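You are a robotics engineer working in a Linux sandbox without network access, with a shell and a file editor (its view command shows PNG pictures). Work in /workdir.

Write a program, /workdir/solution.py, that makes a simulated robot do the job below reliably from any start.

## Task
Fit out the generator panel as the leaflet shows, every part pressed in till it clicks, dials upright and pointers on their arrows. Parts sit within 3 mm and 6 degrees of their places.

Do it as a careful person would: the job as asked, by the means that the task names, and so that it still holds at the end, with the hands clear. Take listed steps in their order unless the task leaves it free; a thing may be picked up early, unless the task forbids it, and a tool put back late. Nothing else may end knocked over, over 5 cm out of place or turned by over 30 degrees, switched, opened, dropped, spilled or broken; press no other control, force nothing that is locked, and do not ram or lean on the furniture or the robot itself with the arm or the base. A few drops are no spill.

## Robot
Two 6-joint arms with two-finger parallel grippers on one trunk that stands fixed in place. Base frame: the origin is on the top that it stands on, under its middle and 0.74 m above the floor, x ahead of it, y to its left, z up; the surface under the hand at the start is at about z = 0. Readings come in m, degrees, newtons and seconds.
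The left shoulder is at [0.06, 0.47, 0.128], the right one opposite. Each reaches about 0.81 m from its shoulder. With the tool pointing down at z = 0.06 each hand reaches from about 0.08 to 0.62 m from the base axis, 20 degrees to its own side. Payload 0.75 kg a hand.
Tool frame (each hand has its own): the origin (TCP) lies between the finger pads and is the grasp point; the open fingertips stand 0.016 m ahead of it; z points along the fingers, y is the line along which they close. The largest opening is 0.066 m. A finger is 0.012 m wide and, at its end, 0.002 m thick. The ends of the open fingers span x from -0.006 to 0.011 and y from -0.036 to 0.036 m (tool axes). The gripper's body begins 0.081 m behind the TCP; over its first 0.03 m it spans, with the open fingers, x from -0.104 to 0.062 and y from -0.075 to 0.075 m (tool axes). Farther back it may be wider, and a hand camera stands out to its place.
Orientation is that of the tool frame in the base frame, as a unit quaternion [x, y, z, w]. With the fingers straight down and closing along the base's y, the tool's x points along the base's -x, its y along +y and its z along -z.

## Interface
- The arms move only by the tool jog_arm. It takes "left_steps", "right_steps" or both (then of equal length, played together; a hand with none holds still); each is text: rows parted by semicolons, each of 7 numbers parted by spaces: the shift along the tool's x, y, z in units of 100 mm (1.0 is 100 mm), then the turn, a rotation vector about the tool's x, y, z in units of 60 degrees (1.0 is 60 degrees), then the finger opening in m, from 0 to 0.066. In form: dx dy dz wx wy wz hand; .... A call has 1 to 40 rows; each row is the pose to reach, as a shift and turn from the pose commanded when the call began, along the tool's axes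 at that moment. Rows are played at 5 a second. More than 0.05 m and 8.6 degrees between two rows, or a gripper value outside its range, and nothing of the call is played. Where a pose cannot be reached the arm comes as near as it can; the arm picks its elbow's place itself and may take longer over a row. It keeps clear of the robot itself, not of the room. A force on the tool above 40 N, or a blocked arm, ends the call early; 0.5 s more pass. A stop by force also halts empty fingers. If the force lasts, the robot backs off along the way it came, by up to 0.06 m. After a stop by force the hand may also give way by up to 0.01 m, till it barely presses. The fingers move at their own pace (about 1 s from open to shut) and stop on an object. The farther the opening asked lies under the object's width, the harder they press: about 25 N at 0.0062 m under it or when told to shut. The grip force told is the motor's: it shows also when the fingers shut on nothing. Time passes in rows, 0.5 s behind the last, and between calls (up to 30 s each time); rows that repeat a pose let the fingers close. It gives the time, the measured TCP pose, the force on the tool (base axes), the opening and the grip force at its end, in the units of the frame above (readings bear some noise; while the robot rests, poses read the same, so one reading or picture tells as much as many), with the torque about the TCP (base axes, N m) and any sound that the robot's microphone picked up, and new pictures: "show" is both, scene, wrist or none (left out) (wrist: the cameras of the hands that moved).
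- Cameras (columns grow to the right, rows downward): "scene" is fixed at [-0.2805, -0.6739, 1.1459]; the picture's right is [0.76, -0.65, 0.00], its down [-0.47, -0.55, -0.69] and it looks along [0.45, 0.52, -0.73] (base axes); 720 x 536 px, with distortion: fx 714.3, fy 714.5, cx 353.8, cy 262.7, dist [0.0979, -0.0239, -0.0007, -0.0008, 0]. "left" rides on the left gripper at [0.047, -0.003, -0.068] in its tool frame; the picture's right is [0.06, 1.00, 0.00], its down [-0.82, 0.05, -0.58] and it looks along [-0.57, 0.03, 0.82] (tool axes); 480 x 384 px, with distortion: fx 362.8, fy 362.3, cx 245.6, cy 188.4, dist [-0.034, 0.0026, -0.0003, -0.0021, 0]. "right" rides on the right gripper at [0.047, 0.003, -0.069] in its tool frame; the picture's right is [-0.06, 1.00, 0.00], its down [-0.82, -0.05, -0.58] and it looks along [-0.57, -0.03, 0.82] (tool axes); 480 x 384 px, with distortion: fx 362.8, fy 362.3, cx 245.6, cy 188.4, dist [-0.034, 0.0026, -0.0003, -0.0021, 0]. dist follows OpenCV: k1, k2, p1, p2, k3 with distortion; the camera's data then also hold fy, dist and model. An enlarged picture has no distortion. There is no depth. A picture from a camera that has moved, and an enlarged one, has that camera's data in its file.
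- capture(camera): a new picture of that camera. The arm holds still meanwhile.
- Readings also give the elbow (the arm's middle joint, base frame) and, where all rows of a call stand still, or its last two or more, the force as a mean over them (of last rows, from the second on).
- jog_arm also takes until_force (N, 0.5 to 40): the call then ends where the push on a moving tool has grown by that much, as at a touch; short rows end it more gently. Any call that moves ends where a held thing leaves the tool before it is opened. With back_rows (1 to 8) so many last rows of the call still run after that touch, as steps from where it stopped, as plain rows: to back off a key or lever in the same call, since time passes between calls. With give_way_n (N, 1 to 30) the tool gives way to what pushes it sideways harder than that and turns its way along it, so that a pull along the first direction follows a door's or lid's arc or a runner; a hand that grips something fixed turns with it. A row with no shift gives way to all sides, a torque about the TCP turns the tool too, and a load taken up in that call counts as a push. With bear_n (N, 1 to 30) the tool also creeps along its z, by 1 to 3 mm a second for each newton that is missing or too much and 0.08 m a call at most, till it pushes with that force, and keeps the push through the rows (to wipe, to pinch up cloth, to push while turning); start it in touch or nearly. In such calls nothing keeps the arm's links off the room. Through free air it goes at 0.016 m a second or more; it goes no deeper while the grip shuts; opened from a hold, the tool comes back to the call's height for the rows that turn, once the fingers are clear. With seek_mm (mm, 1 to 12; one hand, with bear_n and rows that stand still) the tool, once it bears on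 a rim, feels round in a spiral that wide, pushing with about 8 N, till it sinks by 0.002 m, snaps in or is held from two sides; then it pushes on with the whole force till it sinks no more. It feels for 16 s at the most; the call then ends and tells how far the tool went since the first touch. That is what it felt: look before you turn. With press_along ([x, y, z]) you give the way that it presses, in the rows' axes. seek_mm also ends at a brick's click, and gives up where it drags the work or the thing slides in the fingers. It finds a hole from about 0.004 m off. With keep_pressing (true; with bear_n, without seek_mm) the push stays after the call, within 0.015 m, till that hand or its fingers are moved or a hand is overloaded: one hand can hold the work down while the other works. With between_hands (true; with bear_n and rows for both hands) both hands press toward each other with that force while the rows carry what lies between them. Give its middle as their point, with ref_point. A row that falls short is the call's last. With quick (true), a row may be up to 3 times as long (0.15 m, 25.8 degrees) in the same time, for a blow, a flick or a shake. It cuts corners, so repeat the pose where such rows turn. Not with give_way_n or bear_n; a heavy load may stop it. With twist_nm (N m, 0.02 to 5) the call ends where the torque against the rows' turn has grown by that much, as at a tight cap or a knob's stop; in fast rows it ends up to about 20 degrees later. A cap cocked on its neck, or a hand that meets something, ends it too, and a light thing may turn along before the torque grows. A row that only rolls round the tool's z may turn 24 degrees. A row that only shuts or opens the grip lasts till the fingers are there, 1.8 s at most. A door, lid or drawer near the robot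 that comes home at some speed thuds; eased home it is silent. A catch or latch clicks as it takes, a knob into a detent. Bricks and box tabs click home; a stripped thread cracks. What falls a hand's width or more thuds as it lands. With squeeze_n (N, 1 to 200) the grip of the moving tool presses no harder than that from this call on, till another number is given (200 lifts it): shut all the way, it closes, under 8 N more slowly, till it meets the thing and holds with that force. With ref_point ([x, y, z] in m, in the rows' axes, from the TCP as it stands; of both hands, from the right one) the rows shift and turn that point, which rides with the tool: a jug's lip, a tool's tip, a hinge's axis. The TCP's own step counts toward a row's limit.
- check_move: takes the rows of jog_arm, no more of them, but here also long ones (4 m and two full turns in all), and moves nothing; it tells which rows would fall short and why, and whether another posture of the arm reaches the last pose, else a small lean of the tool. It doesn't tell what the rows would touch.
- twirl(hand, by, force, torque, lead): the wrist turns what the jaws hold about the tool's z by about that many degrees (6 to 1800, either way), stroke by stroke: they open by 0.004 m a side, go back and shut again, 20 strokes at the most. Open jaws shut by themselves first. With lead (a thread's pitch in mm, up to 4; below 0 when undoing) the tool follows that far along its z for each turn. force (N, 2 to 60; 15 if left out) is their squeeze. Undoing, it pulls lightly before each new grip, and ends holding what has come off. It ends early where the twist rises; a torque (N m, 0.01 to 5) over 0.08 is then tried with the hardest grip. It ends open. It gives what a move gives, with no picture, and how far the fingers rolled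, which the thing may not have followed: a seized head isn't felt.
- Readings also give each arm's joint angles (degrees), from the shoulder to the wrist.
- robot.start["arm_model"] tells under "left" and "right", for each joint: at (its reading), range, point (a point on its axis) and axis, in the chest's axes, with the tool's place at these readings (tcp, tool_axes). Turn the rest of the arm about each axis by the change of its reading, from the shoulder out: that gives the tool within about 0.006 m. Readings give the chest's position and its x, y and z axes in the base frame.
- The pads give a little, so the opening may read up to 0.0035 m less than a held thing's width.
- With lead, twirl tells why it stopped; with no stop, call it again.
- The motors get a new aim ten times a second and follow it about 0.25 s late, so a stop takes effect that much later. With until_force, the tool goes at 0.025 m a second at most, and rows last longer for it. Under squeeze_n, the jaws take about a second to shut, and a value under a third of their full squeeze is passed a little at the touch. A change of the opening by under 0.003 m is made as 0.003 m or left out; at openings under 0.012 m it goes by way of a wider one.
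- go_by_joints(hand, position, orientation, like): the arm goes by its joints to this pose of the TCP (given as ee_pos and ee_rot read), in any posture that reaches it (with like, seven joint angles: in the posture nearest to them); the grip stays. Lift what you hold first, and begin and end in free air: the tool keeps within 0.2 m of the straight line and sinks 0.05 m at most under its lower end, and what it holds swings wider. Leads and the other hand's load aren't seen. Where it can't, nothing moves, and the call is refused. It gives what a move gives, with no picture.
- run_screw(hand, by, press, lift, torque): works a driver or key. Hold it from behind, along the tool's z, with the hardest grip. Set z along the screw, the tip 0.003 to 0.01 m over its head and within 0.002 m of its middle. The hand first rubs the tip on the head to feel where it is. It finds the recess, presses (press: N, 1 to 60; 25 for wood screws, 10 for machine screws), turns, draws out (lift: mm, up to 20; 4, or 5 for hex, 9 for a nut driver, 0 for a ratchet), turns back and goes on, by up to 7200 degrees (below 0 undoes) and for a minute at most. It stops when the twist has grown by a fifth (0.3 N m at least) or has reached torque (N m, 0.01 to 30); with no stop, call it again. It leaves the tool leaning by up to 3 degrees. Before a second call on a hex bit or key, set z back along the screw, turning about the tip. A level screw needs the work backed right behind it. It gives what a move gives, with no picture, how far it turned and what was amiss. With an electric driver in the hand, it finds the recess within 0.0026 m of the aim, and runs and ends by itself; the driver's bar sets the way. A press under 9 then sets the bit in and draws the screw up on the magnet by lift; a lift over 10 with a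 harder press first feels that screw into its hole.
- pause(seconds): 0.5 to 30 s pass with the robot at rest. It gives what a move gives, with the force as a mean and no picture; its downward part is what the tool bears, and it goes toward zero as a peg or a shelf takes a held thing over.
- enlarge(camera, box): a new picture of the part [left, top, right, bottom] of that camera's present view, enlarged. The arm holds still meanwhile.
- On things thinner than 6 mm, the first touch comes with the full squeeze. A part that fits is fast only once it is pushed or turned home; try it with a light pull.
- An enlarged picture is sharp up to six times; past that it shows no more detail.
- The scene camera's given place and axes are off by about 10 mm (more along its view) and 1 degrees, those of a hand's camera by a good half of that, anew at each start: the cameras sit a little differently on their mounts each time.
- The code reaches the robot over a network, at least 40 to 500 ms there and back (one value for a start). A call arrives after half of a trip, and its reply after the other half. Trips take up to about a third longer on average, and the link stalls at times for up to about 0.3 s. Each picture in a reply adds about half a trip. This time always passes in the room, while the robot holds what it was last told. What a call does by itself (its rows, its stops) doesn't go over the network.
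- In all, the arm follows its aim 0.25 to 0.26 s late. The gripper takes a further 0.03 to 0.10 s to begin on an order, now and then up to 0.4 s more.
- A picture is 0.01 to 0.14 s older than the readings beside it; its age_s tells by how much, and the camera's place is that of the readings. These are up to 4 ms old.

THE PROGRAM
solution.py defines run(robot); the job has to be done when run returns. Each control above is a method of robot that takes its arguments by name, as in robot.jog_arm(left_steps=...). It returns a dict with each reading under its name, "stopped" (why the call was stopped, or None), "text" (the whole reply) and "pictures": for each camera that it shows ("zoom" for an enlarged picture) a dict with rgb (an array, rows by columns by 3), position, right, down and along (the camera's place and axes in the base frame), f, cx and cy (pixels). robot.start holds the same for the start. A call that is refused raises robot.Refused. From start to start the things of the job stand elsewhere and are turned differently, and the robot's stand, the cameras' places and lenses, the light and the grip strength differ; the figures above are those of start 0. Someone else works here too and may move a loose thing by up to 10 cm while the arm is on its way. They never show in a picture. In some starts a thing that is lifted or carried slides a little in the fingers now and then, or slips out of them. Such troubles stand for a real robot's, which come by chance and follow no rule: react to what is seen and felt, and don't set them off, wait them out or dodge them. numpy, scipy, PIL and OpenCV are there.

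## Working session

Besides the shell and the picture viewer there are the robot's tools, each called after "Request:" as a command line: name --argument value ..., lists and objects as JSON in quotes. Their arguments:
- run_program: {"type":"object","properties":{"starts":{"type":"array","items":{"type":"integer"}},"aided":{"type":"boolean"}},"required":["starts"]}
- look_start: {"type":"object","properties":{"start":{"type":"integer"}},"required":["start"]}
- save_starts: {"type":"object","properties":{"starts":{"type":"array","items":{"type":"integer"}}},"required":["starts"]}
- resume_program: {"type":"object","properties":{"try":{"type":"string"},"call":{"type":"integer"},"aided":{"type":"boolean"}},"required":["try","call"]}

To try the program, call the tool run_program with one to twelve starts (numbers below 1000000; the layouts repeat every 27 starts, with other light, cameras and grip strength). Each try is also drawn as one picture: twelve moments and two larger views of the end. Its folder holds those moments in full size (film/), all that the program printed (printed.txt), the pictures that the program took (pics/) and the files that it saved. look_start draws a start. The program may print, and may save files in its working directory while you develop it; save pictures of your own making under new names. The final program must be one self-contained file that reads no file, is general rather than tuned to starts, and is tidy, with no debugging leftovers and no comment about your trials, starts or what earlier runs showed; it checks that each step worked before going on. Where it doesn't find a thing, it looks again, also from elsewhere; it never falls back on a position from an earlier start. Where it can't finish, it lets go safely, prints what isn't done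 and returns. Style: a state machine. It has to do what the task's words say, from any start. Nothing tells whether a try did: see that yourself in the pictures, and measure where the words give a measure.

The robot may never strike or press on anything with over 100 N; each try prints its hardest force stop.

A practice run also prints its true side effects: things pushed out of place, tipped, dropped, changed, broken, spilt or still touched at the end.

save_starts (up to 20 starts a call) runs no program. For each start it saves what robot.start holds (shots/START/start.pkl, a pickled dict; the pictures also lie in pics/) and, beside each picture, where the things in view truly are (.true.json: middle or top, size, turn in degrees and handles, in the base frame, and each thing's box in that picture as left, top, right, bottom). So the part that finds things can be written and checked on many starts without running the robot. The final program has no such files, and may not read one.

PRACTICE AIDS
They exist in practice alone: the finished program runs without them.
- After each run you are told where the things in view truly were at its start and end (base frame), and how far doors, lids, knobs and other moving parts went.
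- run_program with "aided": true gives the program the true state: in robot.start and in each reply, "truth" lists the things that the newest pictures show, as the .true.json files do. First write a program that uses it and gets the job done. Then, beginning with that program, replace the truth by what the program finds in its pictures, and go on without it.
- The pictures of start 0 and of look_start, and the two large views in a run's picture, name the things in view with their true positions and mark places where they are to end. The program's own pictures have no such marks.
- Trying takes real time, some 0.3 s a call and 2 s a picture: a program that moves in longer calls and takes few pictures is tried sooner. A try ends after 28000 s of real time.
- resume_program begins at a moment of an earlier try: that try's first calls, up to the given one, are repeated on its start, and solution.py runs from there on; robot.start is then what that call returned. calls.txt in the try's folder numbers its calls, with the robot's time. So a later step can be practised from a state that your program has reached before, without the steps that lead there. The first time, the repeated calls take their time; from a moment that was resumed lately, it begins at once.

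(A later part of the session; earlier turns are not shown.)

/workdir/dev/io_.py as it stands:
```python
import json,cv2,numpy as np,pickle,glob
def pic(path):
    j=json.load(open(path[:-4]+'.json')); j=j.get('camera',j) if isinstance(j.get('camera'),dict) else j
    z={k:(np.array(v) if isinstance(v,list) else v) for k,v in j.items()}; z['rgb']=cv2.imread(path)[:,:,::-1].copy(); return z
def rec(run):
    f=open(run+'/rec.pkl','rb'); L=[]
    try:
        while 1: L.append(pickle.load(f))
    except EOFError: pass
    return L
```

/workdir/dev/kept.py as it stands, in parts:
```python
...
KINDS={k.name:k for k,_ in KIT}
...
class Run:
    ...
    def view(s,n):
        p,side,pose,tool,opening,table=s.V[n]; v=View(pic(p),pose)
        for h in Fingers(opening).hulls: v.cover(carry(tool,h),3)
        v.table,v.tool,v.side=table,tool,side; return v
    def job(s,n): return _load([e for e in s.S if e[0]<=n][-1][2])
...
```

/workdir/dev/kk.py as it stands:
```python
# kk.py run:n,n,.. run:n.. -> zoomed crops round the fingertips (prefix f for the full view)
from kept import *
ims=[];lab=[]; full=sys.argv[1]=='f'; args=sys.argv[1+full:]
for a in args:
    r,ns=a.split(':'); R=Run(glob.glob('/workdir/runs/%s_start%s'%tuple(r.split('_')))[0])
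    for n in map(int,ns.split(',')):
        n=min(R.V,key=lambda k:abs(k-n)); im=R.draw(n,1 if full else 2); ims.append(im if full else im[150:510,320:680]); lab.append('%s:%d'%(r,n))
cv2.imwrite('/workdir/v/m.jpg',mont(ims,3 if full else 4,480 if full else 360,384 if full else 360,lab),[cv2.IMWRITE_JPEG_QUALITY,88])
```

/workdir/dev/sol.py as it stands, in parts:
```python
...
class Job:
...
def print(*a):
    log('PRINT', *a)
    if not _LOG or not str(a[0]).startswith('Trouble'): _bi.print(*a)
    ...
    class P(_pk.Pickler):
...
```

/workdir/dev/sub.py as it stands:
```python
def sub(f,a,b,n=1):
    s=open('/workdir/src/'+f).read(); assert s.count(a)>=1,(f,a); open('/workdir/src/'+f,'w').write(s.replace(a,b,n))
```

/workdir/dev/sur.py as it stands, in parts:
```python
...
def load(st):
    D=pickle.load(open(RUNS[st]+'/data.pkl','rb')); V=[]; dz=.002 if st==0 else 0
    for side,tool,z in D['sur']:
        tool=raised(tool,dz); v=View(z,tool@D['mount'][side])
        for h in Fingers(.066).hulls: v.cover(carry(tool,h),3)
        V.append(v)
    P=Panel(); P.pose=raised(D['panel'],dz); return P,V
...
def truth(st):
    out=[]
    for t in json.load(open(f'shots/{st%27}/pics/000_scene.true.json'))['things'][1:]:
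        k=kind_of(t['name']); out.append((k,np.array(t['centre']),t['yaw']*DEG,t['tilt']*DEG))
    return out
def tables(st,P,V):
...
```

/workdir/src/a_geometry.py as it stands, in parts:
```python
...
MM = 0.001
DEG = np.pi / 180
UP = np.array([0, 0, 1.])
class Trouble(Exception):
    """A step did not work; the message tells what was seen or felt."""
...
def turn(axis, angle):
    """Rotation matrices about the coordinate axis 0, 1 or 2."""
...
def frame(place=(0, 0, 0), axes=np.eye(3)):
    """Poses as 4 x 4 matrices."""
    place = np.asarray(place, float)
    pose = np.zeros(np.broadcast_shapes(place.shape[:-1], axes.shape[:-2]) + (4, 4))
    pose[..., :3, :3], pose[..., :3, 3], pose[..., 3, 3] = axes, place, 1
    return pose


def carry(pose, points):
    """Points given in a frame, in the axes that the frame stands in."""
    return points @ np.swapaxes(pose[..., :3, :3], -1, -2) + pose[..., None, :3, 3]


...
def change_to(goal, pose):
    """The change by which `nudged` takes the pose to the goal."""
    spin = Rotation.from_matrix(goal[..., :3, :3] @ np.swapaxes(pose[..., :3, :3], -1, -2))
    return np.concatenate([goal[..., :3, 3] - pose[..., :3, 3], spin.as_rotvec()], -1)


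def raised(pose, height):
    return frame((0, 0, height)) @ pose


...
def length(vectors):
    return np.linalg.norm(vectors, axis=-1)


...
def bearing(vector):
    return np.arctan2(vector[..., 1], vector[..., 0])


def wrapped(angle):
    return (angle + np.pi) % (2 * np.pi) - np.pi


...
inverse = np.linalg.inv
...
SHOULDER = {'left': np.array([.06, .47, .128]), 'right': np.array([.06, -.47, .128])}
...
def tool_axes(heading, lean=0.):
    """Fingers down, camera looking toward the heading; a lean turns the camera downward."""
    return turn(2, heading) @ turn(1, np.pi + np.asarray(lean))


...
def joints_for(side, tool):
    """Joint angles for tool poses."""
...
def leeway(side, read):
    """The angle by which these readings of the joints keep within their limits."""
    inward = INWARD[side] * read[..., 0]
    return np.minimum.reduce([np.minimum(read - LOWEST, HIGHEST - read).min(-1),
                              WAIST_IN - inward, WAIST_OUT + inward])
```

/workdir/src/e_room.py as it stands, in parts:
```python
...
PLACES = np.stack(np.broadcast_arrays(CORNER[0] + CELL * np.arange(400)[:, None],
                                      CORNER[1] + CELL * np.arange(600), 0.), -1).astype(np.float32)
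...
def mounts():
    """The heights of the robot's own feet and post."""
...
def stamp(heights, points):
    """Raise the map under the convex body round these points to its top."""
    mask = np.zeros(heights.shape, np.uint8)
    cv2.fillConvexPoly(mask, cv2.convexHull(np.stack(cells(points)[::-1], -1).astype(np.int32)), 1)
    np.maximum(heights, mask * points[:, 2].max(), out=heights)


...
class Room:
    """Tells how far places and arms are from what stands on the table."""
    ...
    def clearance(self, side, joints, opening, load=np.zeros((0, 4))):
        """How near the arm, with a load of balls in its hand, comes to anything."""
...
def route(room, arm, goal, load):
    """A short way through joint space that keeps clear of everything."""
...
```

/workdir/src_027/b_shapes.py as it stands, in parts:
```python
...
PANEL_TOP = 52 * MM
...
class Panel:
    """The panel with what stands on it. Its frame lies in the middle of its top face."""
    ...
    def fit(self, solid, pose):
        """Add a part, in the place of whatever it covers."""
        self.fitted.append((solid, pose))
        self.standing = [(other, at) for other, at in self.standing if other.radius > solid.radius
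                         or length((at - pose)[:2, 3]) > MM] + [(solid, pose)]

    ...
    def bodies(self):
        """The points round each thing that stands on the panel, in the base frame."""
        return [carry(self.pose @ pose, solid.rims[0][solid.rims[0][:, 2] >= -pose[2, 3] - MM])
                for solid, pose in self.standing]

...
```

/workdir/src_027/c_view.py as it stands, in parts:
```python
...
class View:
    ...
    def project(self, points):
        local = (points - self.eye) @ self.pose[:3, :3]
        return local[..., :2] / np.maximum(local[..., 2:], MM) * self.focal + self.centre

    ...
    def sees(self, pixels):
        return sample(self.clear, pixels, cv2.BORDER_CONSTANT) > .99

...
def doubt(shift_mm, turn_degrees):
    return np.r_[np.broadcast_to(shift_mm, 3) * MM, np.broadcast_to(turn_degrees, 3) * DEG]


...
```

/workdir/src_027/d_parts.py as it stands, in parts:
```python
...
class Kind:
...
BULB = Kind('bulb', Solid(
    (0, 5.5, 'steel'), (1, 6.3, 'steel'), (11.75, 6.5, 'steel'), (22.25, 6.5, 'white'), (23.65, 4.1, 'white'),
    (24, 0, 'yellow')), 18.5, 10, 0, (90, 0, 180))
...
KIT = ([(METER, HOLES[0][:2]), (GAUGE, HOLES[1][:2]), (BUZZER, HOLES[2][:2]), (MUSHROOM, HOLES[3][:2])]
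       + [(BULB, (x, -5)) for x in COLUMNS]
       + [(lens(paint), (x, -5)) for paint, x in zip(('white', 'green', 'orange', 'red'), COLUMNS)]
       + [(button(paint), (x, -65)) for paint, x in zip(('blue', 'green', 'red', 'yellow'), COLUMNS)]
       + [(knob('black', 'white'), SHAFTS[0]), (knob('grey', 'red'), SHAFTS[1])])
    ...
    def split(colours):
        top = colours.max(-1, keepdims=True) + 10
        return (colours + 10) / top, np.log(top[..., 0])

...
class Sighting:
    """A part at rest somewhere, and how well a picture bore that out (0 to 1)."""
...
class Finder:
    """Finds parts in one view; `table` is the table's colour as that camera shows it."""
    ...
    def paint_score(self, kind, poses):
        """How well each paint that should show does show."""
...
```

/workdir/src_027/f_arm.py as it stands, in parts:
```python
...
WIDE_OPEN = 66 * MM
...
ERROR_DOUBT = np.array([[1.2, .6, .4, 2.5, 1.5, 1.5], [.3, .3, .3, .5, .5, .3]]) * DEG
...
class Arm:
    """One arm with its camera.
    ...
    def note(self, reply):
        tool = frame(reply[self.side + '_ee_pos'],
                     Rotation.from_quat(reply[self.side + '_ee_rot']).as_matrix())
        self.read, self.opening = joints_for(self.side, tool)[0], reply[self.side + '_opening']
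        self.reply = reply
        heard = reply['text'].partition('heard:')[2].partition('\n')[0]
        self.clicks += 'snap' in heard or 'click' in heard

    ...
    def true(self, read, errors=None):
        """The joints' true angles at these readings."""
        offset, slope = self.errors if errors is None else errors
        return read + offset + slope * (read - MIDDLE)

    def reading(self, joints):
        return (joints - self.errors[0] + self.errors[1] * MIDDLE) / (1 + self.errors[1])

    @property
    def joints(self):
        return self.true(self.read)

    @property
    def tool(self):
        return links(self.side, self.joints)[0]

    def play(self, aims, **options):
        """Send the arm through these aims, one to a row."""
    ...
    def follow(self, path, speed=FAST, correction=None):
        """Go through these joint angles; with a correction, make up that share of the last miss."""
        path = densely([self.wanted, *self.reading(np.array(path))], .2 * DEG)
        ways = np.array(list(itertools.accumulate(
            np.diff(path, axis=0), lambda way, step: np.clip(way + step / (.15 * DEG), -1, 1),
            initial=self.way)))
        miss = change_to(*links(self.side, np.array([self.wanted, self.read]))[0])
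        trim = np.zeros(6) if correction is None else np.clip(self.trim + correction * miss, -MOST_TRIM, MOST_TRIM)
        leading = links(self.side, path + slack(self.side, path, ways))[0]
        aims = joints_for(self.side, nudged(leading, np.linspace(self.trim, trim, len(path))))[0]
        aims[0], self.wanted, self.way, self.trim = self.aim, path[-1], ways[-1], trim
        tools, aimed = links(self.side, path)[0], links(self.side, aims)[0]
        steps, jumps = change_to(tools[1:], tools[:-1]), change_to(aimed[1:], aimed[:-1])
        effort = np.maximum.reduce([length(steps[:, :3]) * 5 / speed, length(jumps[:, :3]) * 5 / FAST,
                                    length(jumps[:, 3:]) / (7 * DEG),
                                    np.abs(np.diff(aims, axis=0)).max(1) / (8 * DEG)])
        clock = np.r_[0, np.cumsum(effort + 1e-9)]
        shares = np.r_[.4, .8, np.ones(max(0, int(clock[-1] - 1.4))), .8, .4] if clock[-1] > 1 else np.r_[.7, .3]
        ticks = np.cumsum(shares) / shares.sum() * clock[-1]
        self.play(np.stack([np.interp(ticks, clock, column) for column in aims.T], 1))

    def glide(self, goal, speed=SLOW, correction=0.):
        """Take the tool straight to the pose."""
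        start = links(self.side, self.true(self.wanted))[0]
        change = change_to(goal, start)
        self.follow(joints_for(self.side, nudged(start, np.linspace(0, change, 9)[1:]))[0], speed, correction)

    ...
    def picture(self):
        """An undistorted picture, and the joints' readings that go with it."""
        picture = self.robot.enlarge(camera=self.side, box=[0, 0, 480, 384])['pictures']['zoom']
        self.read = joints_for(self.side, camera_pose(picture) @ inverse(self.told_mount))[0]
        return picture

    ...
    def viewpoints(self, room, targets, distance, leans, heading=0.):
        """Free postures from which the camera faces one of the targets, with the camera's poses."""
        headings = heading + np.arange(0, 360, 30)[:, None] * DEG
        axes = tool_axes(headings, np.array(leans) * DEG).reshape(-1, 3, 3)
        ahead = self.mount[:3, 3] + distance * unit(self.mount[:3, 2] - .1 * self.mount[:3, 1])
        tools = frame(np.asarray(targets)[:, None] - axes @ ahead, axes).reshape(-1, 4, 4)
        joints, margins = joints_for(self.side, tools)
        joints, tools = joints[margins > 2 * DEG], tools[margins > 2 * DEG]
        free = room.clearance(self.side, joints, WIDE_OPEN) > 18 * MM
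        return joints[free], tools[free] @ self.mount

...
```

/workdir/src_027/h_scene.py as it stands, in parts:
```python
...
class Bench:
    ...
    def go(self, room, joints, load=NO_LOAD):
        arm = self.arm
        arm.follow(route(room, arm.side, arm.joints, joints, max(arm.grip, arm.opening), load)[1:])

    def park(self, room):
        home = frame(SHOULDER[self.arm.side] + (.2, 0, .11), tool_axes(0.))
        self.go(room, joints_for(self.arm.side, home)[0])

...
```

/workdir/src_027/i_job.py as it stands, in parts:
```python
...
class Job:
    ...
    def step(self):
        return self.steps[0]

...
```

```bash
cd /workdir; cat > src/g_plan.py <<'E'
from f_arm import *  # build: drop


# ------------------------------------------------------------------ planning

PINCH, TIP = np.array([3.7, 0, 11]) * MM, 5 * MM
FINGER_ROOM, TIGHT_ROOM = 16 * MM, 9 * MM
HEADINGS = np.arange(24) * 15 * DEG
LEAST_LEAN, MOST_LEAN, SOCKET_LEAN = -52, 45, 30
ROLLS = (0, -8, 8, -15, 15, -23, 23, -30, 30)
UPRIGHT, LYING, INVERTED = range(3)
LEG_COST = 8

# One way to hold a part at rest: the hand's heading from the part's (an index to HEADINGS),
# its lean in degrees, and a key that is the same wherever the part sits so in the fingers.
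Stance = collections.namedtuple('Stance', 'rest offset lean hold')
# Where a held part goes, with the hand's axes there: a spot on the table, or None for its socket.
Landing = collections.namedtuple('Landing', 'spot axis axes')
# One picking up and putting down: the arm, the tool's pose, the part's width between the
# fingers, how much wider they open, and the landing.
Leg = collections.namedtuple('Leg', 'side grasp width spare landing')


def rest_of(pose):
    return UPRIGHT if pose[2, 2] > .8 else INVERTED if pose[2, 2] < -.8 else LYING


def stances(kind):
    """All ways to hold the part: by its sides, its axis at an angle to the fingers, or by its ends."""
    tilt = min(kind.lying, 90)
    for angle in range(-175, 181, 5):
        ways = [(LYING, 0, angle + tilt, 0), (LYING, 12, angle - tilt, 0)]
        for offset in range(0, 24, 6 if kind.solid.square else 1):
            ways += [(UPRIGHT, offset, angle, offset if kind.face else 0),
                     (INVERTED, offset, angle % 360 - 180, 0)]
        yield from (Stance(rest, offset, lean, (angle, spin)) for rest, offset, lean, spin in ways
                    if LEAST_LEAN <= lean <= MOST_LEAN)
    for offset, lean in itertools.product((6, 18), range(-45, 46, 9)):
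        yield Stance(LYING, offset, lean, 'ends')


def width_of(kind, stance):
    return kind.solid.height if stance.hold == 'ends' else kind.width


def grasps(kind, stance, pose, axes):
    """Tool poses with these axes that pinch the part, with the fingertips clear of its ground.

    Also gives by how much they had to stay short for that.
    """
    rise = np.abs(axes[..., 2, :])
    tips = rise @ (TIP, width_of(kind, stance) / 2 + 3 * MM, TIP) + 2 * MM
    pinch = kind.middle if stance.hold == 'ends' else kind.pinch
    if stance.rest == UPRIGHT and abs(stance.lean) <= SOCKET_LEAN:
        pinch = np.maximum(pinch, (tips.max() + MM - kind.seat) * UP)
    place = carry(pose, pinch)[0]
    short = np.maximum(carry(pose, kind.solid.rims[0])[:, 2].min() + tips - place[2], 0)
    back = UP - axes[..., 2, 1:2] * axes[..., 1]
    return frame(place + back * (short / back[..., 2])[..., None] - axes @ PINCH, axes), short


def awkwardness(room, arm, tools, opening):
    """The cost of working at these tool poses; infinite where the arm cannot."""
    joints, margins = arm.solve(tools)
    costs, able = np.full(margins.shape, np.inf), margins > DEG
    gaps = room.clearance(arm.side, joints[able], min(opening, WIDE_OPEN))
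    bend = arm.solve(raised(tools[able], 40 * MM))[0][:, 2]
    costs[able] = (np.where(gaps > 1.5 * MM, 10 * np.exp(-gaps / (5 * MM)), np.inf)
                   + 4 * np.exp(-margins[able] / (4 * DEG)) + 3 * (1 + tools[able][:, 2, 2])
                   + 8 * np.exp((11 * DEG - bend) / (14 * DEG)))
    return costs


class Planner:
    """Finds the cheapest chain of legs that ends with the part in its socket."""

    def __init__(self, arms, room, kind, seat, spots, whim):
        self.arms, self.room, self.kind, self.spots, self.whim = arms, room, kind, spots, whim
        self.stances, self.tables = list(stances(kind)), {}
        self.onward = collections.defaultdict(lambda: (np.inf, None))
        last = [stance for stance in self.stances
                if stance.rest == UPRIGHT and abs(stance.lean) <= SOCKET_LEAN]
        tools = np.array([grasps(kind, stance, seat, self.axes(stance, bearing(seat[:3, 0])))[0]
                          for stance in last])
        for side, arm in arms.items():
            costs = awkwardness(room, arm, raised(tools, 6 * MM), kind.width + TIGHT_ROOM)
            for stance, tool, cost in zip(last, tools, costs + whim(len(last))):
                self.offer(side, stance, cost + (stance.lean / 12) ** 2,
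                           Landing(None, UP, tool[:3, :3]))

    @staticmethod
    def axes(stance, heading):
        """The hand's axes in this stance, for a part with this heading."""
        return tool_axes(heading + HEADINGS[stance.offset], stance.lean * DEG)

    def offer(self, side, stance, cost, landing):
        if cost < self.onward[side, stance.hold][0]:
            self.onward[side, stance.hold] = cost, landing

    def attitude(self, stance):
        return turn(1, (stance.rest == LYING) * self.kind.lying * DEG)

    def table(self, side, stance):
        """The costs of the stance at every spot, for every heading of the part."""
        key = side, stance.rest, stance.lean, stance.hold == 'ends'
        if key not in self.tables:
            pose = self.kind.resting(np.zeros(3), self.attitude(stance))
            tools = grasps(self.kind, stance, pose, tool_axes(HEADINGS, stance.lean * DEG))[0]
            tools[:, :2, 3] = -(tools[:, :3, :3] @ PINCH)[:, :2]
            self.tables[key] = self.whim(len(self.spots))[:, None] + awkwardness(
                self.room, self.arms[side], frame(self.spots)[:, None] @ tools,
                width_of(self.kind, stance) + FINGER_ROOM)
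        return np.roll(self.tables[key], -stance.offset, 1)

    def add_a_stop(self, wanted):
        """Allow one more setting down on the way to the socket, for the wanted holds."""
        ways = [(side, stance) for side in self.arms for stance in self.stances
                if stance.rest != INVERTED]
        resting = np.full((2, len(self.spots), len(HEADINGS)), np.inf)
        for side, stance in filter(lambda way: self.is_handy(way[1]), ways):
            onward = self.onward[side, stance.hold][0] + LEG_COST + 3 * (stance.hold == 'ends')
            if onward < np.inf:
                costs = self.table(side, stance) + onward
                resting[stance.rest] = np.minimum(resting[stance.rest], costs)
        for side, stance in ways:
            if (resting[stance.rest].min() < self.onward[side, stance.hold][0]
                    and (self.is_handy(stance) or (side, stance.hold) in wanted)):
                costs = self.table(side, stance) + resting[stance.rest]
                self.offer(side, stance, costs.min(), self.landing(stance, costs))

    @staticmethod
    def is_handy(stance):
        """Whether the stance is one of those that are weighed for every stop on the way."""
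        angle = stance.lean if stance.hold == 'ends' else stance.hold[0]
        return angle % 15 == 0 or 35 <= abs(angle) <= 50 or 130 <= abs(angle) <= 145

    def landing(self, stance, costs):
        spot, heading = np.unravel_index(costs.argmin(), costs.shape)
        axis = turn(2, HEADINGS[heading]) @ self.attitude(stance)[:, 2]
        return Landing(self.spots[spot], axis, self.axes(stance, HEADINGS[heading]))

    def starts(self, pose):
        """For each arm and hold that can take the part at this pose: the cost and the grasp."""
        kind, rest, options, best = self.kind, rest_of(pose), [], {}
        heading = bearing(pose[:3, 2] if rest == LYING else pose[:3, 0])
        for stance in (stance for stance in self.stances if stance.rest == rest):
            rolls = ROLLS if rest == LYING and stance.hold != 'ends' else ROLLS[:1]
            rolls = np.array(rolls[:1] if kind.solid.square else rolls)
            spins = Rotation.from_rotvec(rolls[:, None] * DEG * pose[:3, 2]).as_matrix()
            tools, shorts = grasps(kind, stance, pose, spins @ self.axes(stance, heading))
            options += [(stance.hold, tool, width_of(kind, stance), (roll / 12) ** 2)
                        for roll, tool, short in zip(rolls, tools, shorts)
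                        if roll == 0 or short < 3 * MM]
        on_panel = carry(pose, kind.middle)[0, 2] > PANEL_TOP
        for side, width, spare in itertools.product(
                self.arms, {option[2] for option in options}, (FINGER_ROOM, TIGHT_ROOM)):
            holds, tools, _, extras = zip(*(option for option in options if option[2] == width))
            costs = (awkwardness(self.room, self.arms[side],
                                 raised(np.array(tools), 6 * MM * on_panel), width + spare)
                     + extras + self.whim(len(tools))
                     + 2 * (spare == TIGHT_ROOM) + 3 * (width != kind.width))
            for hold, tool, cost in zip(holds, tools, costs):
                if cost < best.get((side, hold), [np.inf])[0]:
                    best[side, hold] = cost, tool, width, spare
        return best

    def first_leg(self, pose):
        """The grasp for the part at this pose, and where to take it."""
        starts = self.starts(pose)
        if not starts:
            raise Trouble(f'the fingers cannot get at the {self.kind.name}')
        wanted = sorted(starts, key=lambda key: starts[key][0])[:6]
        for stops in range(5):
            key = min(starts, key=lambda key: starts[key][0] + self.onward[key][0])
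            (cost, *grasp), (onward, landing) = starts[key], self.onward[key]
            if cost + onward < (stops + 1) * (LEG_COST + 2) or not len(self.spots):
                break
            self.add_a_stop(wanted)
        if landing is None:
            raise Trouble(f'no way to bring the {self.kind.name} to its place')
        return Leg(key[0], *grasp, landing)

    def refuge(self, side, tool, hold):
        """The nearest landing on the table for a part that is held in whatever way."""
        angle, options = np.arctan2(hold[0, 2], -hold[2, 2]), []
        for stance in self.stances:
            by_ends = stance.hold == 'ends'
            askew = 0 if by_ends else abs(wrapped(stance.hold[0] * DEG - angle)) / DEG
            if stance.rest != INVERTED and by_ends == (abs(hold[1, 2]) > .7) and askew < 20:
                costs = self.table(side, stance) + 20 * length(self.spots - tool[:3, 3])[:, None]
                options.append((costs.min(initial=np.inf) + askew, stance, costs))
        cost, stance, costs = min(options, key=lambda option: option[0], default=(np.inf,) * 3)
        if cost == np.inf:
            raise Trouble(f'no free spot for the {self.kind.name}')
        return self.landing(stance, costs)
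E
python3 - <<'E'
import sys; sys.path[:0]=['dev']
from sub import sub
sub('f_arm.py','joints_for(self.side, tool)[0], reply','joints_for(self.side, tool), reply')
sub('f_arm.py','np.linspace(self.trim, trim, len(path))))[0]','np.linspace(self.trim, trim, len(path))))')
sub('f_arm.py','np.linspace(0, change, 9)[1:]))[0], speed','np.linspace(0, change, 9)[1:])), speed')
sub('f_arm.py','inverse(self.told_mount))[0]\n','inverse(self.told_mount))\n')
sub('f_arm.py','joints, margins = joints_for(self.side, tools)','joints, margins = self.solve(tools)')
sub('f_arm.py','''    @property
    def joints(self):''','''    def solve(self, tools):
        """Joint angles for tool poses, and the angle by which they keep within their limits."""
        joints = joints_for(self.side, tools)
        return joints, leeway(self.side, self.reading(joints))

    @property
    def joints(self):''')
sub('h_scene.py','joints_for(self.arm.side, home)[0]','joints_for(self.arm.side, home)')
sub('h_scene.py','''        arm = self.arm
        arm.follow(route(room, arm.side, arm.joints, joints, max(arm.grip, arm.opening), load)[1:])''','''        self.arm.follow(route(room, self.arm, joints, load)[1:])''')
E
cat > dev/t_plan.py <<'E'
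from sur import *
import time,collections
cnt=collections.Counter(); t0=time.time(); n=0; LEAF=pickle.load(open('dev/leaf.pkl','rb'))
def arms_for(rng):
    A={}
    for s in SHOULDER: a=A[s]=Arm.__new__(Arm); a.side=s; a.errors=rng.normal(size=ERROR_DOUBT.shape)*ERROR_DOUBT
    return A
for st in [int(a) for a in sys.argv[1:]] or range(27):
    p=json.load(open(f'shots/{st}/pics/000_scene.true.json'))['things'][0]; P=Panel(); P.pose=frame((*p['centre'][:2],PANEL_TOP),turn(2,p['yaw']*DEG))
    x,y=PLACES[...,0],PLACES[...,1]; B=LEAF[st]; yaw=bearing(B[:3,1])-np.pi/2; q=(PLACES-B[:3,3])@turn(2,yaw)
    base=np.maximum(mounts(),np.clip((q[...,0]+.006)*1.95,0,.275)*(abs(q[...,1])<.218)); base=np.maximum(base,np.clip((x-.51)*1.95,0,.275)*(y<-.34)); stamp(base,carry(P.pose,P.corners))
    rng=np.random.default_rng(st); L=[Sighting(k,k.resting(c*(1,1,0),turn(2,yaw+(np.pi if k is not BULB else 0)*(tilt>0))@turn(1,tilt)),1) for k,c,yaw,tilt in truth(st)]
    wall=(abs(y+.27)<.02)&(x>.25)&(x<.54)
    for s in L: wall&=length(PLACES[...,:2]-s.middle[:2])>s.kind.solid.radius+.035
    base[wall]=.075; A=arms_for(rng)
    hull=cv2.convexHull(np.float32([s.middle[:2] for s in L]+[s[:2] for s in SHOULDER.values()])); out=[]
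    for k,xy in KIT:
        seat=P.pose@frame((*np.array(xy)*MM,k.seat)); c=[s for s in L if s.kind.name==k.name]
        if not c:
            if k.face: 
                h=base.copy(); [stamp(h,b) for b in P.bodies()]; pl=Planner(A,Room(h),k,seat,np.zeros((0,3)),lambda n:np.zeros(n)); m=sum(v[0]<9 for v in pl.onward.values())
                if m<50: out.append('%s:%d holds'%(k.name[:7],m))
            P.standing.append((k.solid,inverse(P.pose)@seat)); continue
        s=c[0]; L.remove(s); h=base.copy()
        for b in P.bodies()+[o.outline for o in L]: stamp(h,b)
        room=Room(h); spots=PLACES[::12,::12].reshape(-1,3).astype(float); spots=spots[room.gap(spots)>k.solid.radius+.022]; spots=spots[[cv2.pointPolygonTest(hull,q[:2].tolist(),True)>0.02 for q in spots]]
        pose=s.pose; txt=''
        try:
            for leg in range(6):
                g=Planner(A,room,k,seat,spots,lambda n:np.zeros(n)).first_leg(pose); n+=1; ln=np.arctan2(-g.grasp[2,0],-g.grasp[2,2])/DEG
                gap=room.clearance(g.side,joints_for(g.side,g.grasp),min(.066,g.width+g.spare)); txt+=' %s%+.0f%s%s%s'%(g.side[0],ln,'E' if g.width!=k.width else '','R%.0f'%(np.arcsin(g.grasp[2,1])/DEG) if abs(g.grasp[2,1])>.05 else '','(%.0f)'%(gap/MM) if gap<.005 else '')
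                if g.landing.spot is None: break
                Ax=g.landing.axes@g.grasp[:3,:3].T@pose[:3,:3]; Ax=Rotation.align_vectors([g.landing.axis],[Ax[:,2]])[0].as_matrix()@Ax; pose=k.resting(g.landing.spot,Ax)
            cnt[leg+1]+=1; cnt['E']+='E' in txt; cnt['R']+='R' in txt
            if leg>(k.tilts[0]>0)+1 or '(' in txt or 'R' in txt or abs(ln)>20: out.append(k.name[:7]+':'+txt)
        except Trouble as e: out.append('!!'+str(e)+txt+str((s.middle/MM).astype(int))); cnt['fail']+=1
        P.standing.append((k.solid,inverse(P.pose)@seat))
    print(st,len(spots),' | '.join(out),flush=True)
print(cnt,(time.time()-t0)/n)
E
(python3 dev/t_plan.py $(seq 0 13) > /tmp/a.txt 2>&1 &  python3 dev/t_plan.py $(seq 14 26) > /tmp/b.txt 2>&1; wait); cat /tmp/a.txt /tmp/b.txt | cut -c1-300
```

```text
0 161 mushroo: l-30 | bulb: l-10R-8 l-40 l+0 | blue bu: r+12R-8 l+43 l+0 | red but: r-33R-8 l-5
1 148 oil gau: l-25 | red but: r-32R-23 r-5 | yellow : l+38R8 l+0
2 191 oil gau: r-30 | bulb: l-40(2) l-10 | bulb: r+10R-8 l+45 l-5
3 209 orange : r-25 | green b: l-33R15 l+0
4 172 bulb: l-5R-8 l-40 l+0 | bulb: l+10(5) l-40 l+0 | orange : r-25 | blue bu: l+38(3) l+0 | green b: l-33R-8 l+0 | red but: r-33R15 l-10
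5 173 orange : r+30 | blue bu: r+37R23 l-10 | green b: l-32R30 l+0 | red but: r-33R-15 l-10
6 192 bulb: l-9E(5) l-40 l+0
7 179 speed m: l-25 | blue bu: r+12R-8 l+43 l+0
8 183 bulb: l+0R-8 l-40 l+0 | green l: l-25 | blue bu: r-33R15 l-5
9 167 bulb: r+10R-8 l+50 l+0 | bulb: l+0R-8 l-40 l+0 | bulb: r+0R-8 l+50 l+0 | red but: l+38R-8(5) l+0
10 158 bulb: r-5R-8 l+50 l+0 | bulb: l-5R-8 l-40 l+0 | bulb: r+0R-8 l+50 l+0 | red len: l+25 | blue bu: r+38R15 l-15 | green b: l+3R-8 l+43 l+0 | yellow : l+38R-8 l-5
11 182 bulb: r+0R-8 l+50 l+0 | white l: r+25 | blue bu: r-33R8 l-10
12 233 buzzer: l-30 | red but: r+38R-15 l+0
13 249 bulb: l-5R-8 l-40 l+0 | orange : l-25 | blue bu: r-33R-8 l+0 | green b: l+38R-15 l+0 | red but: l+13R-15 l+43 l+0
Counter({1: 95, 3: 58, 2: 57, 'R': 33, 'E': 9}) 0.3045692045445853
14 197 bulb: l-5R-8 l-40 l+0 | orange : l+20 | green b: l+43R-15 l+0 | red but: r+17R-8 l+38 l+0
15 184 bulb: l+5(5) l-40 l+0 | red but: r-22R-8 l+38 l+0
16 139 bulb: r+5R8 l+50 l+0 | bulb: l+5R-8 l-40 l+0 | orange : r-25 | blue bu: l+52R8 l+38 l+0
17 185 bulb: r+0R15 l+50 l+0 | white l: l-25 | orange : r+20 | green b: l-33R8 l+0
18 184 bulb: l-5R8 l-40 l+0 | bulb: r+0R8 l+50 l+0
19 201 green b: l+38R8 l+0
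20 170 green b: l+38R15(5) l+0 | red but: r+17R8 l+38 l+0
21 190 oil gau: r+30 | bulb: l-5R-8 l-40 l+0 | blue bu: l-32R-23 l+0 | green b: l-33R8 l+0 | red but: r+48R8 r-15
22 201 orange : r-30 | green b: l-33R-8 l+0 | red but: r+37R-15 l+38 l+0
23 219 oil gau: r+10 l+35 l+0 | orange : r-25 | blue bu: l-33R15 l+0
24 205 blue bu: r+22R8 l+38 l-15
25 188 blue bu: r+2R-15 l+43 l+0 | green b: l-32R23 l+0
26 156 bulb: l+0R15 l-40 l+0 | white l: l+25 | blue bu: r-17R-8 l+38 l+0
Counter({1: 88, 2: 55, 3: 52, 'R': 26, 'E': 6}) 0.3061386360286993
```

```bash
cd /workdir; python3 - <<'E'
import sys,collections; sys.path[:0]=['dev']
from io_ import *
c=collections.Counter()
for st in (0,3,10,14,22):
    for i,(n,k,r) in enumerate(rec(f'runs/027_start{st}')[1:]):
        for l in r['text'].split('\n'):
            if 'heard' in l: c[n,'bear' if 'bear_n' in k else '',l]+=1
        if r.get('stopped'): c['STOP',n,r['stopped'][:110]]+=1
for k,v in c.most_common(): print(v,k)
E
cat > dev/t_seat.py <<'E'
from kept import *
import collections
rows=collections.defaultdict(list)
for run in sys.argv[1:]:
    R=Run(run)
    for e in R.K:
        if e[1]!='seat': continue
        n=e[0]; v=R.view(n); job=R.job(n); P=job.bench.panel; k=KINDS[e[2]]; step=job.steps[0]
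        seen=v.fit(P,P.pose,doubt(2,.5),(10,7,5,3,2,2))[0]; P.pose=seen; F=Finder(v,v.table,P)
        def m(seat):
            pose,_,s=v.fit(k.solid,seen@seat,doubt((1,1,1.5),1),(4,3,2,2)); return F.paint_score(k,pose),s,change_to(pose,seen@seat)[2]/MM
        rows[k.name,'own'].append('%s:%d %.2f/%.2f/%.1f'%(run[-2:],n,*m(step.seat)))
        for o in job.steps[1:]:
            if o.kind.solid.radius==k.solid.radius and length((o.seat-step.seat)[:2,3])<.06 and v.sees(v.project(carry(seen@o.seat,k.middle)))[0]: rows[k.name,'empty'].append('%.2f/%.2f'%m(o.seat)[:2])
for k in sorted(rows): print(k,' '.join(rows[k]))
E
python3 dev/t_seat.py runs/027_start* 2>&1 | cut -c1-1200
```

```text
40 ('jog_arm', 'bear', 'heard: snap')
13 ('STOP', 'jog_arm', 'stopped in row 18 (left hand): it sank and bears again, or is held from two sides; the commanded pose is now t')
2 ('jog_arm', '', 'heard: snap')
2 ('STOP', 'jog_arm', 'stopped in row 6 (left hand): the force on the tool passed its limit at 48 N (the readings are from after the ')
2 ('STOP', 'jog_arm', 'stopped in row 6 (left hand): the force on the tool passed its limit at 50 N (the readings are from after the ')
1 ('STOP', 'jog_arm', 'stopped in row 7 (left hand): the force on the tool passed its limit at 43 N (the readings are from after the ')
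1 ('STOP', 'jog_arm', 'stopped in row 9 (left hand): the force on the tool passed its limit at 41 N (the readings are from after the ')
1 ('STOP', 'jog_arm', 'stopped in row 5 (left hand): the force on the tool passed its limit at 43 N (the readings are from after the ')
1 ('STOP', 'jog_arm', 'stopped in row 16 (left hand): the force on the tool passed its limit at 43 N (the readings are from after the')
1 ('STOP', 'jog_arm', 'stopped in row 15 (left hand): the force on the tool passed its limit at 46 N (the readings are from after the')
1 ('STOP', 'jog_arm', 'stopped in row 11 (left hand): the force on the tool passed its limit at 44 N (the readings are from after the')
1 ('STOP', 'jog_arm', 'stopped in row 10 (left hand): the force on the tool passed its limit at 43 N (the readings are from after the')
1 ('STOP', 'jog_arm', 'stopped in row 18 (right hand): it sank and bears again, or is held from two sides; the commanded pose is now ')
1 ('STOP', 'jog_arm', 'stopped in row 15 (right hand): it sank and bears again, or is held from two sides; the commanded pose is now ')
1 ('STOP', 'jog_arm', 'stopped in row 13 (left hand): the force on the tool passed its limit at 46 N (the readings are from after the')
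1 ('STOP', 'jog_arm', 'stopped in row 6 (left hand): the force on the tool passed its limit at 45 N (the readings are from after the ')
1 ('STOP', 'jog_arm', 'stopped in row 8 (left hand): the force on the tool passed its limit at 45 N (the readings are from after the ')
1 ('STOP', 'jog_arm', 'stopped in row 6 (left hand): the force on the tool passed its limit at 43 N (the readings are from after the ')
1 ('STOP', 'jog_arm', 'stopped in row 6 (left hand): the force on the tool passed its limit at 42 N (the readings are from after the ')
1 ('STOP', 'jog_arm', 'stopped in row 10 (left hand): the force on the tool passed its limit at 46 N (the readings are from after the')
1 ('STOP', 'jog_arm', 'stopped in row 4 (left hand): the held thing left the tool; the commanded pose is now the measured one')
Traceback (most recent call last):
  File "/workdir/dev/t_seat.py", line 8, in <module>
    n=e[0]; v=R.view(n); job=R.job(n); P=job.bench.panel; k=KINDS[e[2]]; step=job.steps[0]
                                                                              ~~~~~~~~~^^^
IndexError: list index out of range
```

```bash
cd /workdir; sed -i 's/if e\[1\]!=.seat.: continue/if e[1]!="seat": continue/; s/job=R.job(n); P=job/job=R.job(n-1); P=job/' dev/t_seat.py; python3 dev/t_seat.py runs/027_start* 2>&1 | cut -c1-1500
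```

```text
('black knob', 'own') t3:1198 0.86/0.73/1.9
('blue button', 'empty') 0.05/0.09 0.05/0.12 0.05/0.14
('blue button', 'own') t0:1367 0.40/0.83/-1.6 t0:1378 0.38/0.76/-2.3 10:963 0.60/0.79/-1.2 t3:947 0.66/0.81/-1.0
('bulb', 'empty') 0.05/0.31 0.05/0.39 0.05/0.41 0.05/0.40 0.05/0.68 0.05/0.46 0.06/0.49 0.07/0.52 0.05/0.24
('bulb', 'own') t0:320 0.22/0.82/1.1 t0:331 0.15/0.81/0.3 t0:418 0.28/0.83/1.3 t0:429 0.19/0.76/0.6 t0:508 0.13/0.48/0.2 t0:519 0.05/0.44/0.6 t0:530 0.04/0.54/0.9 t0:541 0.04/0.52/0.6 t0:612 0.07/0.75/-1.1 t0:741 0.08/0.53/0.4 t0:1203 0.28/0.81/0.3 t0:1214 0.21/0.81/-0.0 14:334 0.05/0.38/0.2 14:409 0.19/0.83/-0.1 14:481 0.21/0.80/0.6 14:492 0.15/0.82/0.2 22:542 0.21/0.74/0.6 22:553 0.22/0.85/0.6 22:564 0.26/0.80/0.4 22:575 0.23/0.80/0.5 22:653 0.27/0.80/0.5 22:753 0.32/0.85/-0.3 22:1456 0.32/0.75/0.5 22:1467 0.30/0.73/0.2 t3:351 0.19/0.83/0.2 t3:426 0.04/0.55/-0.7 t3:437 0.04/0.48/-0.8 t3:448 0.04/0.53/-0.9 t3:459 0.04/0.52/-1.0 t3:528 0.20/0.88/0.6 t3:639 0.25/0.83/-0.2 t3:780 0.28/0.96/0.0
('buzzer', 'own') t0:214 0.52/0.93/-0.9 10:202 0.42/0.99/-1.1 14:239 0.59/0.93/-1.0 22:260 0.57/0.97/-0.1 22:271 0.57/0.97/-1.0 t3:255 0.62/0.95/-1.0
('green button', 'empty') 0.02/0.24 0.06/0.20 0.05/0.13 0.03/0.27
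('green button', 'own') t0:1438 0.37/0.22/-0.2 t0:1556 0.34/0.51/0.3 t0:1567 0.37/0.50/-0.0 t0:1578 0.25/0.37/-0.0 10:1055 0.61/0.83/-1.0 t3:1015 0.59/0.75/-0.7
('green lens', 'own') t0:1268 0.49/0.89/-0.3 14:1095 0.36/0.34/-0.2 14:1106 0.39/0.37/-0.4 14:1117 0.38/0.42/0.8 14:1128 0.38/0.39/-0.0
('grey knob', 'own') t3:1256 0.77/0.77/1.1
('mushroom button', 'own') t0:241 0.38/1.00/-1.6 10:240 0.37/0.97/-1.2 14:266 0.38/0.80/-1.5 22:408 0.41/1.00/-0.6 t3:282 0.43/0.96/-1.3
('oil gauge', 'own') t0:168 0.54/0.74/0.6 t0:179 0.60/0.68/-1.8 10:175 0.16/0.98/-0.3 14:201 0.52/0.83/-0.4 14:212 0.48/0.87/-1.1 22:186 0.53/0.83/-2.6 t3:218 0.56/0.85/-0.8
('red button', 'empty') 0.06/0.14 0.05/0.09
('red button', 'own') 10:1154 0.34/0.32/0.4 10:1165 0.05/0.16/0.8 10:1494 0.61/0.80/-0.6
('red lens', 'own') t0:1297 0.40/0.96/-0.5
('speed meter', 'own') t0:137 0.57/0.86/0.4 10:137 0.49/0.83/-0.3 14:131 0.56/0.81/0.4 22:119 0.61/0.92/-0.2 t3:127 0.55/1.00/1.0
('white lens', 'empty') 0.05/0.32
('white lens', 'own') t0:1240 0.32/0.88/-0.1 14:723 0.50/0.48/0.5 14:734 0.49/0.41/2.2 14:745 0.49/0.38/1.0 14:756 0.51/0.92/0.7 t3:889 0.33/0.89/1.5
('yellow button', 'own') t3:1162 0.48/0.79/-1.8
```

```bash
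cd /workdir; python3 dev/kk.py 027_14:723,745,756,1095 027_14:1128 027_0:1438,1556,1578 027_10:1154 027_0:508,612 027_3:426; python3 dev/ins.py 'lens|button' runs/027_start{0,10,14} | grep -v mushroom | cut -c1-330
```

```text
_start0 1226 white lens left 0: h.94(0.0,0.0,-0) p.84(-0.4,0.6) h.90(0.0,-0.0,0) p.84(0.2,-0.1) M(1.2,0.1,1.3) P20!:-4.2 v.90(0.1,-0.1,-0.7)
_start0 1253 green lens left 0: h.90(0.1,0.0,0) p.86(-0.3,0.1) h.82(0.1,-0.1,0) p.86(0.0,-0.1) M(0.2,-0.0,0.1) P20!:-1.9 v.92(0.1,-0.4,-0.9)
_start0 1282 red lens left 0: h.92(-0.0,0.1,0) p.84(0.0,-0.8) h.92(0.2,-0.1,0) p.84(0.1,0.1) M(1.4,0.4,-0.2) P20!:-3.6 v.97(-0.1,-0.5,-1.0)
_start0 1353 blue button left 0: h.81(0.0,-0.1,0) p.86(-0.6,0.1) h.80(0.1,-0.0,0) p.88(-0.1,-0.2) M(0.2,0.4,-0.6) P20:-3.4 v.70(0.1,-3.0,-4.0) PUSH! v.73(0.1,-2.6,-4.9)
_start0 1414 green button left 0: h.73(-3.6,-1.4,-7) p.85(-0.4,-0.0) h.79(0.0,-1.5,-1) p.84(-0.0,0.1) M(-0.7,-0.4,0.3) P20:14.4 h.92(3.0,-3.6,0) p.79(0.3,0.0) M(0.5,0.5,-0.5) P20:9.8 STOP P30:4.7 v.40(-0.3,1.7,-15.6) <<the green button did not click in>>
_start0 1455 green button left 0: h.81(-0.0,0.0,-0) p.85(-0.6,0.2) h.84(0.0,-0.0,0) p.86(0.7,-0.6) M(-0.2,0.0,0.5) P20:13.1 h.86(-1.9,-4.8,-0) p.87(0.3,-0.5) <<the green button sits too far askew>>
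_start0 1494 green button left 0: h.86(0.3,-0.8,0) p.79(-0.7,0.2) h.80(0.0,0.0,0) p.86(0.9,-0.4) M(0.3,-0.7,0.6) P20:14.4 h.61(4.7,-8.1,3) p.85(-0.1,-0.6) <<the green button sits too far askew>>
start10 774 blue button left 0: h.66(0.1,0.1,0) p.68(0.4,-0.8) h.88(-9.8,-3.0,-24) p.79(0.1,-0.2) M(-1.1,0.7,-0.2) P20:13.2 h.74(1.5,-19.1,-9) p.74(-0.3,0.4) <<the blue button sits too far askew >>
start10 831 blue button left 0: h.86(-3.6,-0.3,-6) p.88(0.1,-0.7) h.87(-0.3,-0.1,-1) p.79(0.2,-0.1) M(0.1,-0.5,0.5) P20:12.6 h.93(4.9,-6.9,0) p.76(-0.0,0.1) <<the blue button sits too far askew >>
start10 892 blue button left 0: h.60(0.1,0.0,-0) p.69(0.3,-0.8) h.89(-12.8,-4.1,-30) p.68(0.3,0.1) M(-0.6,-0.1,-0.2) P20:12.4 h.59(-1.4,-12.3,2) p.77(-0.6,-0.0) <<the blue button sits too far askew >>
start10 949 blue button left 0: h.87(0.3,-0.3,0) p.80(0.5,-0.6) h.61(-0.5,1.9,2) p.84(0.0,-0.3) M(0.4,0.7,0.6) P20!:-4.2 v.62(-2.6,3.2,-5.7)
start10 1040 green button left 0: h.60(-0.5,2.6,3) p.76(0.3,-0.5) h.66(0.0,-0.0,0) p.74(-0.1,-0.2) M(-0.2,0.4,-0.2) P20!:-3.6 v.61(-1.9,2.0,-5.4)
start10 1113 red button left 0: h.90(-5.9,-5.2,-19) p.78(0.4,-0.5) h.83(1.3,1.9,5) p.78(-0.3,-0.5) M(0.5,0.1,-1.1) P20:17.8 h.76(1.1,-0.7,2) p.76(0.1,0.1) M(0.2,-0.1,-1.9) P20:14.8 h.69(-0.7,0.1,-1) p.76(-0.0,-0.3) M(-0.1,0.4,-0.4) P20:17.9 h.86(-6.0,0.8,-9) p.75(0.2,0.3) M(-0.6,0.5,0.5) P20:11.2 P30:8.4 v.49(-0.5,-0.0,-22.1) ST
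start14 707 white lens left 0: h.80(-0.1,0.1,0) p.78(-1.2,-0.3) h.84(0.0,-0.0,0) p.84(0.3,-0.2) M(0.8,0.8,-0.5) P20:3.1 STOP P30:-1.5 v.50(3.6,0.7,2.5) PUSH v.71(3.1,1.8,3.5) STOP PUSH v.68(2.7,1.3,2.6) STOP PUSH v.93(0.1,0.3,0.1) <<the white lens did not click in>>
start14 1079 green lens left 0: h.96(-0.0,0.1,0) p.82(-0.9,-0.9) h.93(0.1,-0.1,0) p.62(0.3,-0.1) M(-0.5,-0.2,0.6) P20:3.7 STOP P30:-6.1 v.63(0.7,-0.2,-4.6) PUSH v.71(0.6,1.8,-7.2) PUSH v.66(2.6,1.4,1.9) PUSH v.56(2.4,1.7,1.2) <<the green lens did not click in>>
start14 1534 blue button left 0: h.87(0.1,-0.0,0) p.32(0.4,0.4) <<the panel does not show where it wa>>
start14 1562 blue button left 0: h.85(-0.1,0.7,0) p.38(-1.4,-0.6) <<the panel does not show where it wa>>
start14 1588 blue button left 0: h.61(0.2,-0.5,-0) p.36(-1.4,0.3) <<the panel does not show where it wa>>
start14 1613 blue button left 0: h.66(-0.1,0.5,-0) p.43(-0.9,0.1) <<the panel does not show where it wa>>
start14 1638 blue button left 0: h.86(0.2,0.2,1) p.37(-2.2,-1.1) <<the panel does not show where it wa>>
start14 1663 blue button left 0: h.86(-3.5,-1.4,-7) p.34(-1.7,-1.1) <<the panel does not show where it wa>>
start14 1712 blue button left 0: h.86(0.0,0.5,1) p.39(-1.2,-0.0) <<the panel does not show where it wa>>
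start14 1738 blue button left 0: h.79(-3.5,-1.2,-7) p.37(-0.6,-0.1) <<the panel does not show where it wa>>
start14 1784 blue button left 0: h.62(0.1,0.1,1) p.37(-2.1,-0.5) <<the panel does not show where it wa>>
```

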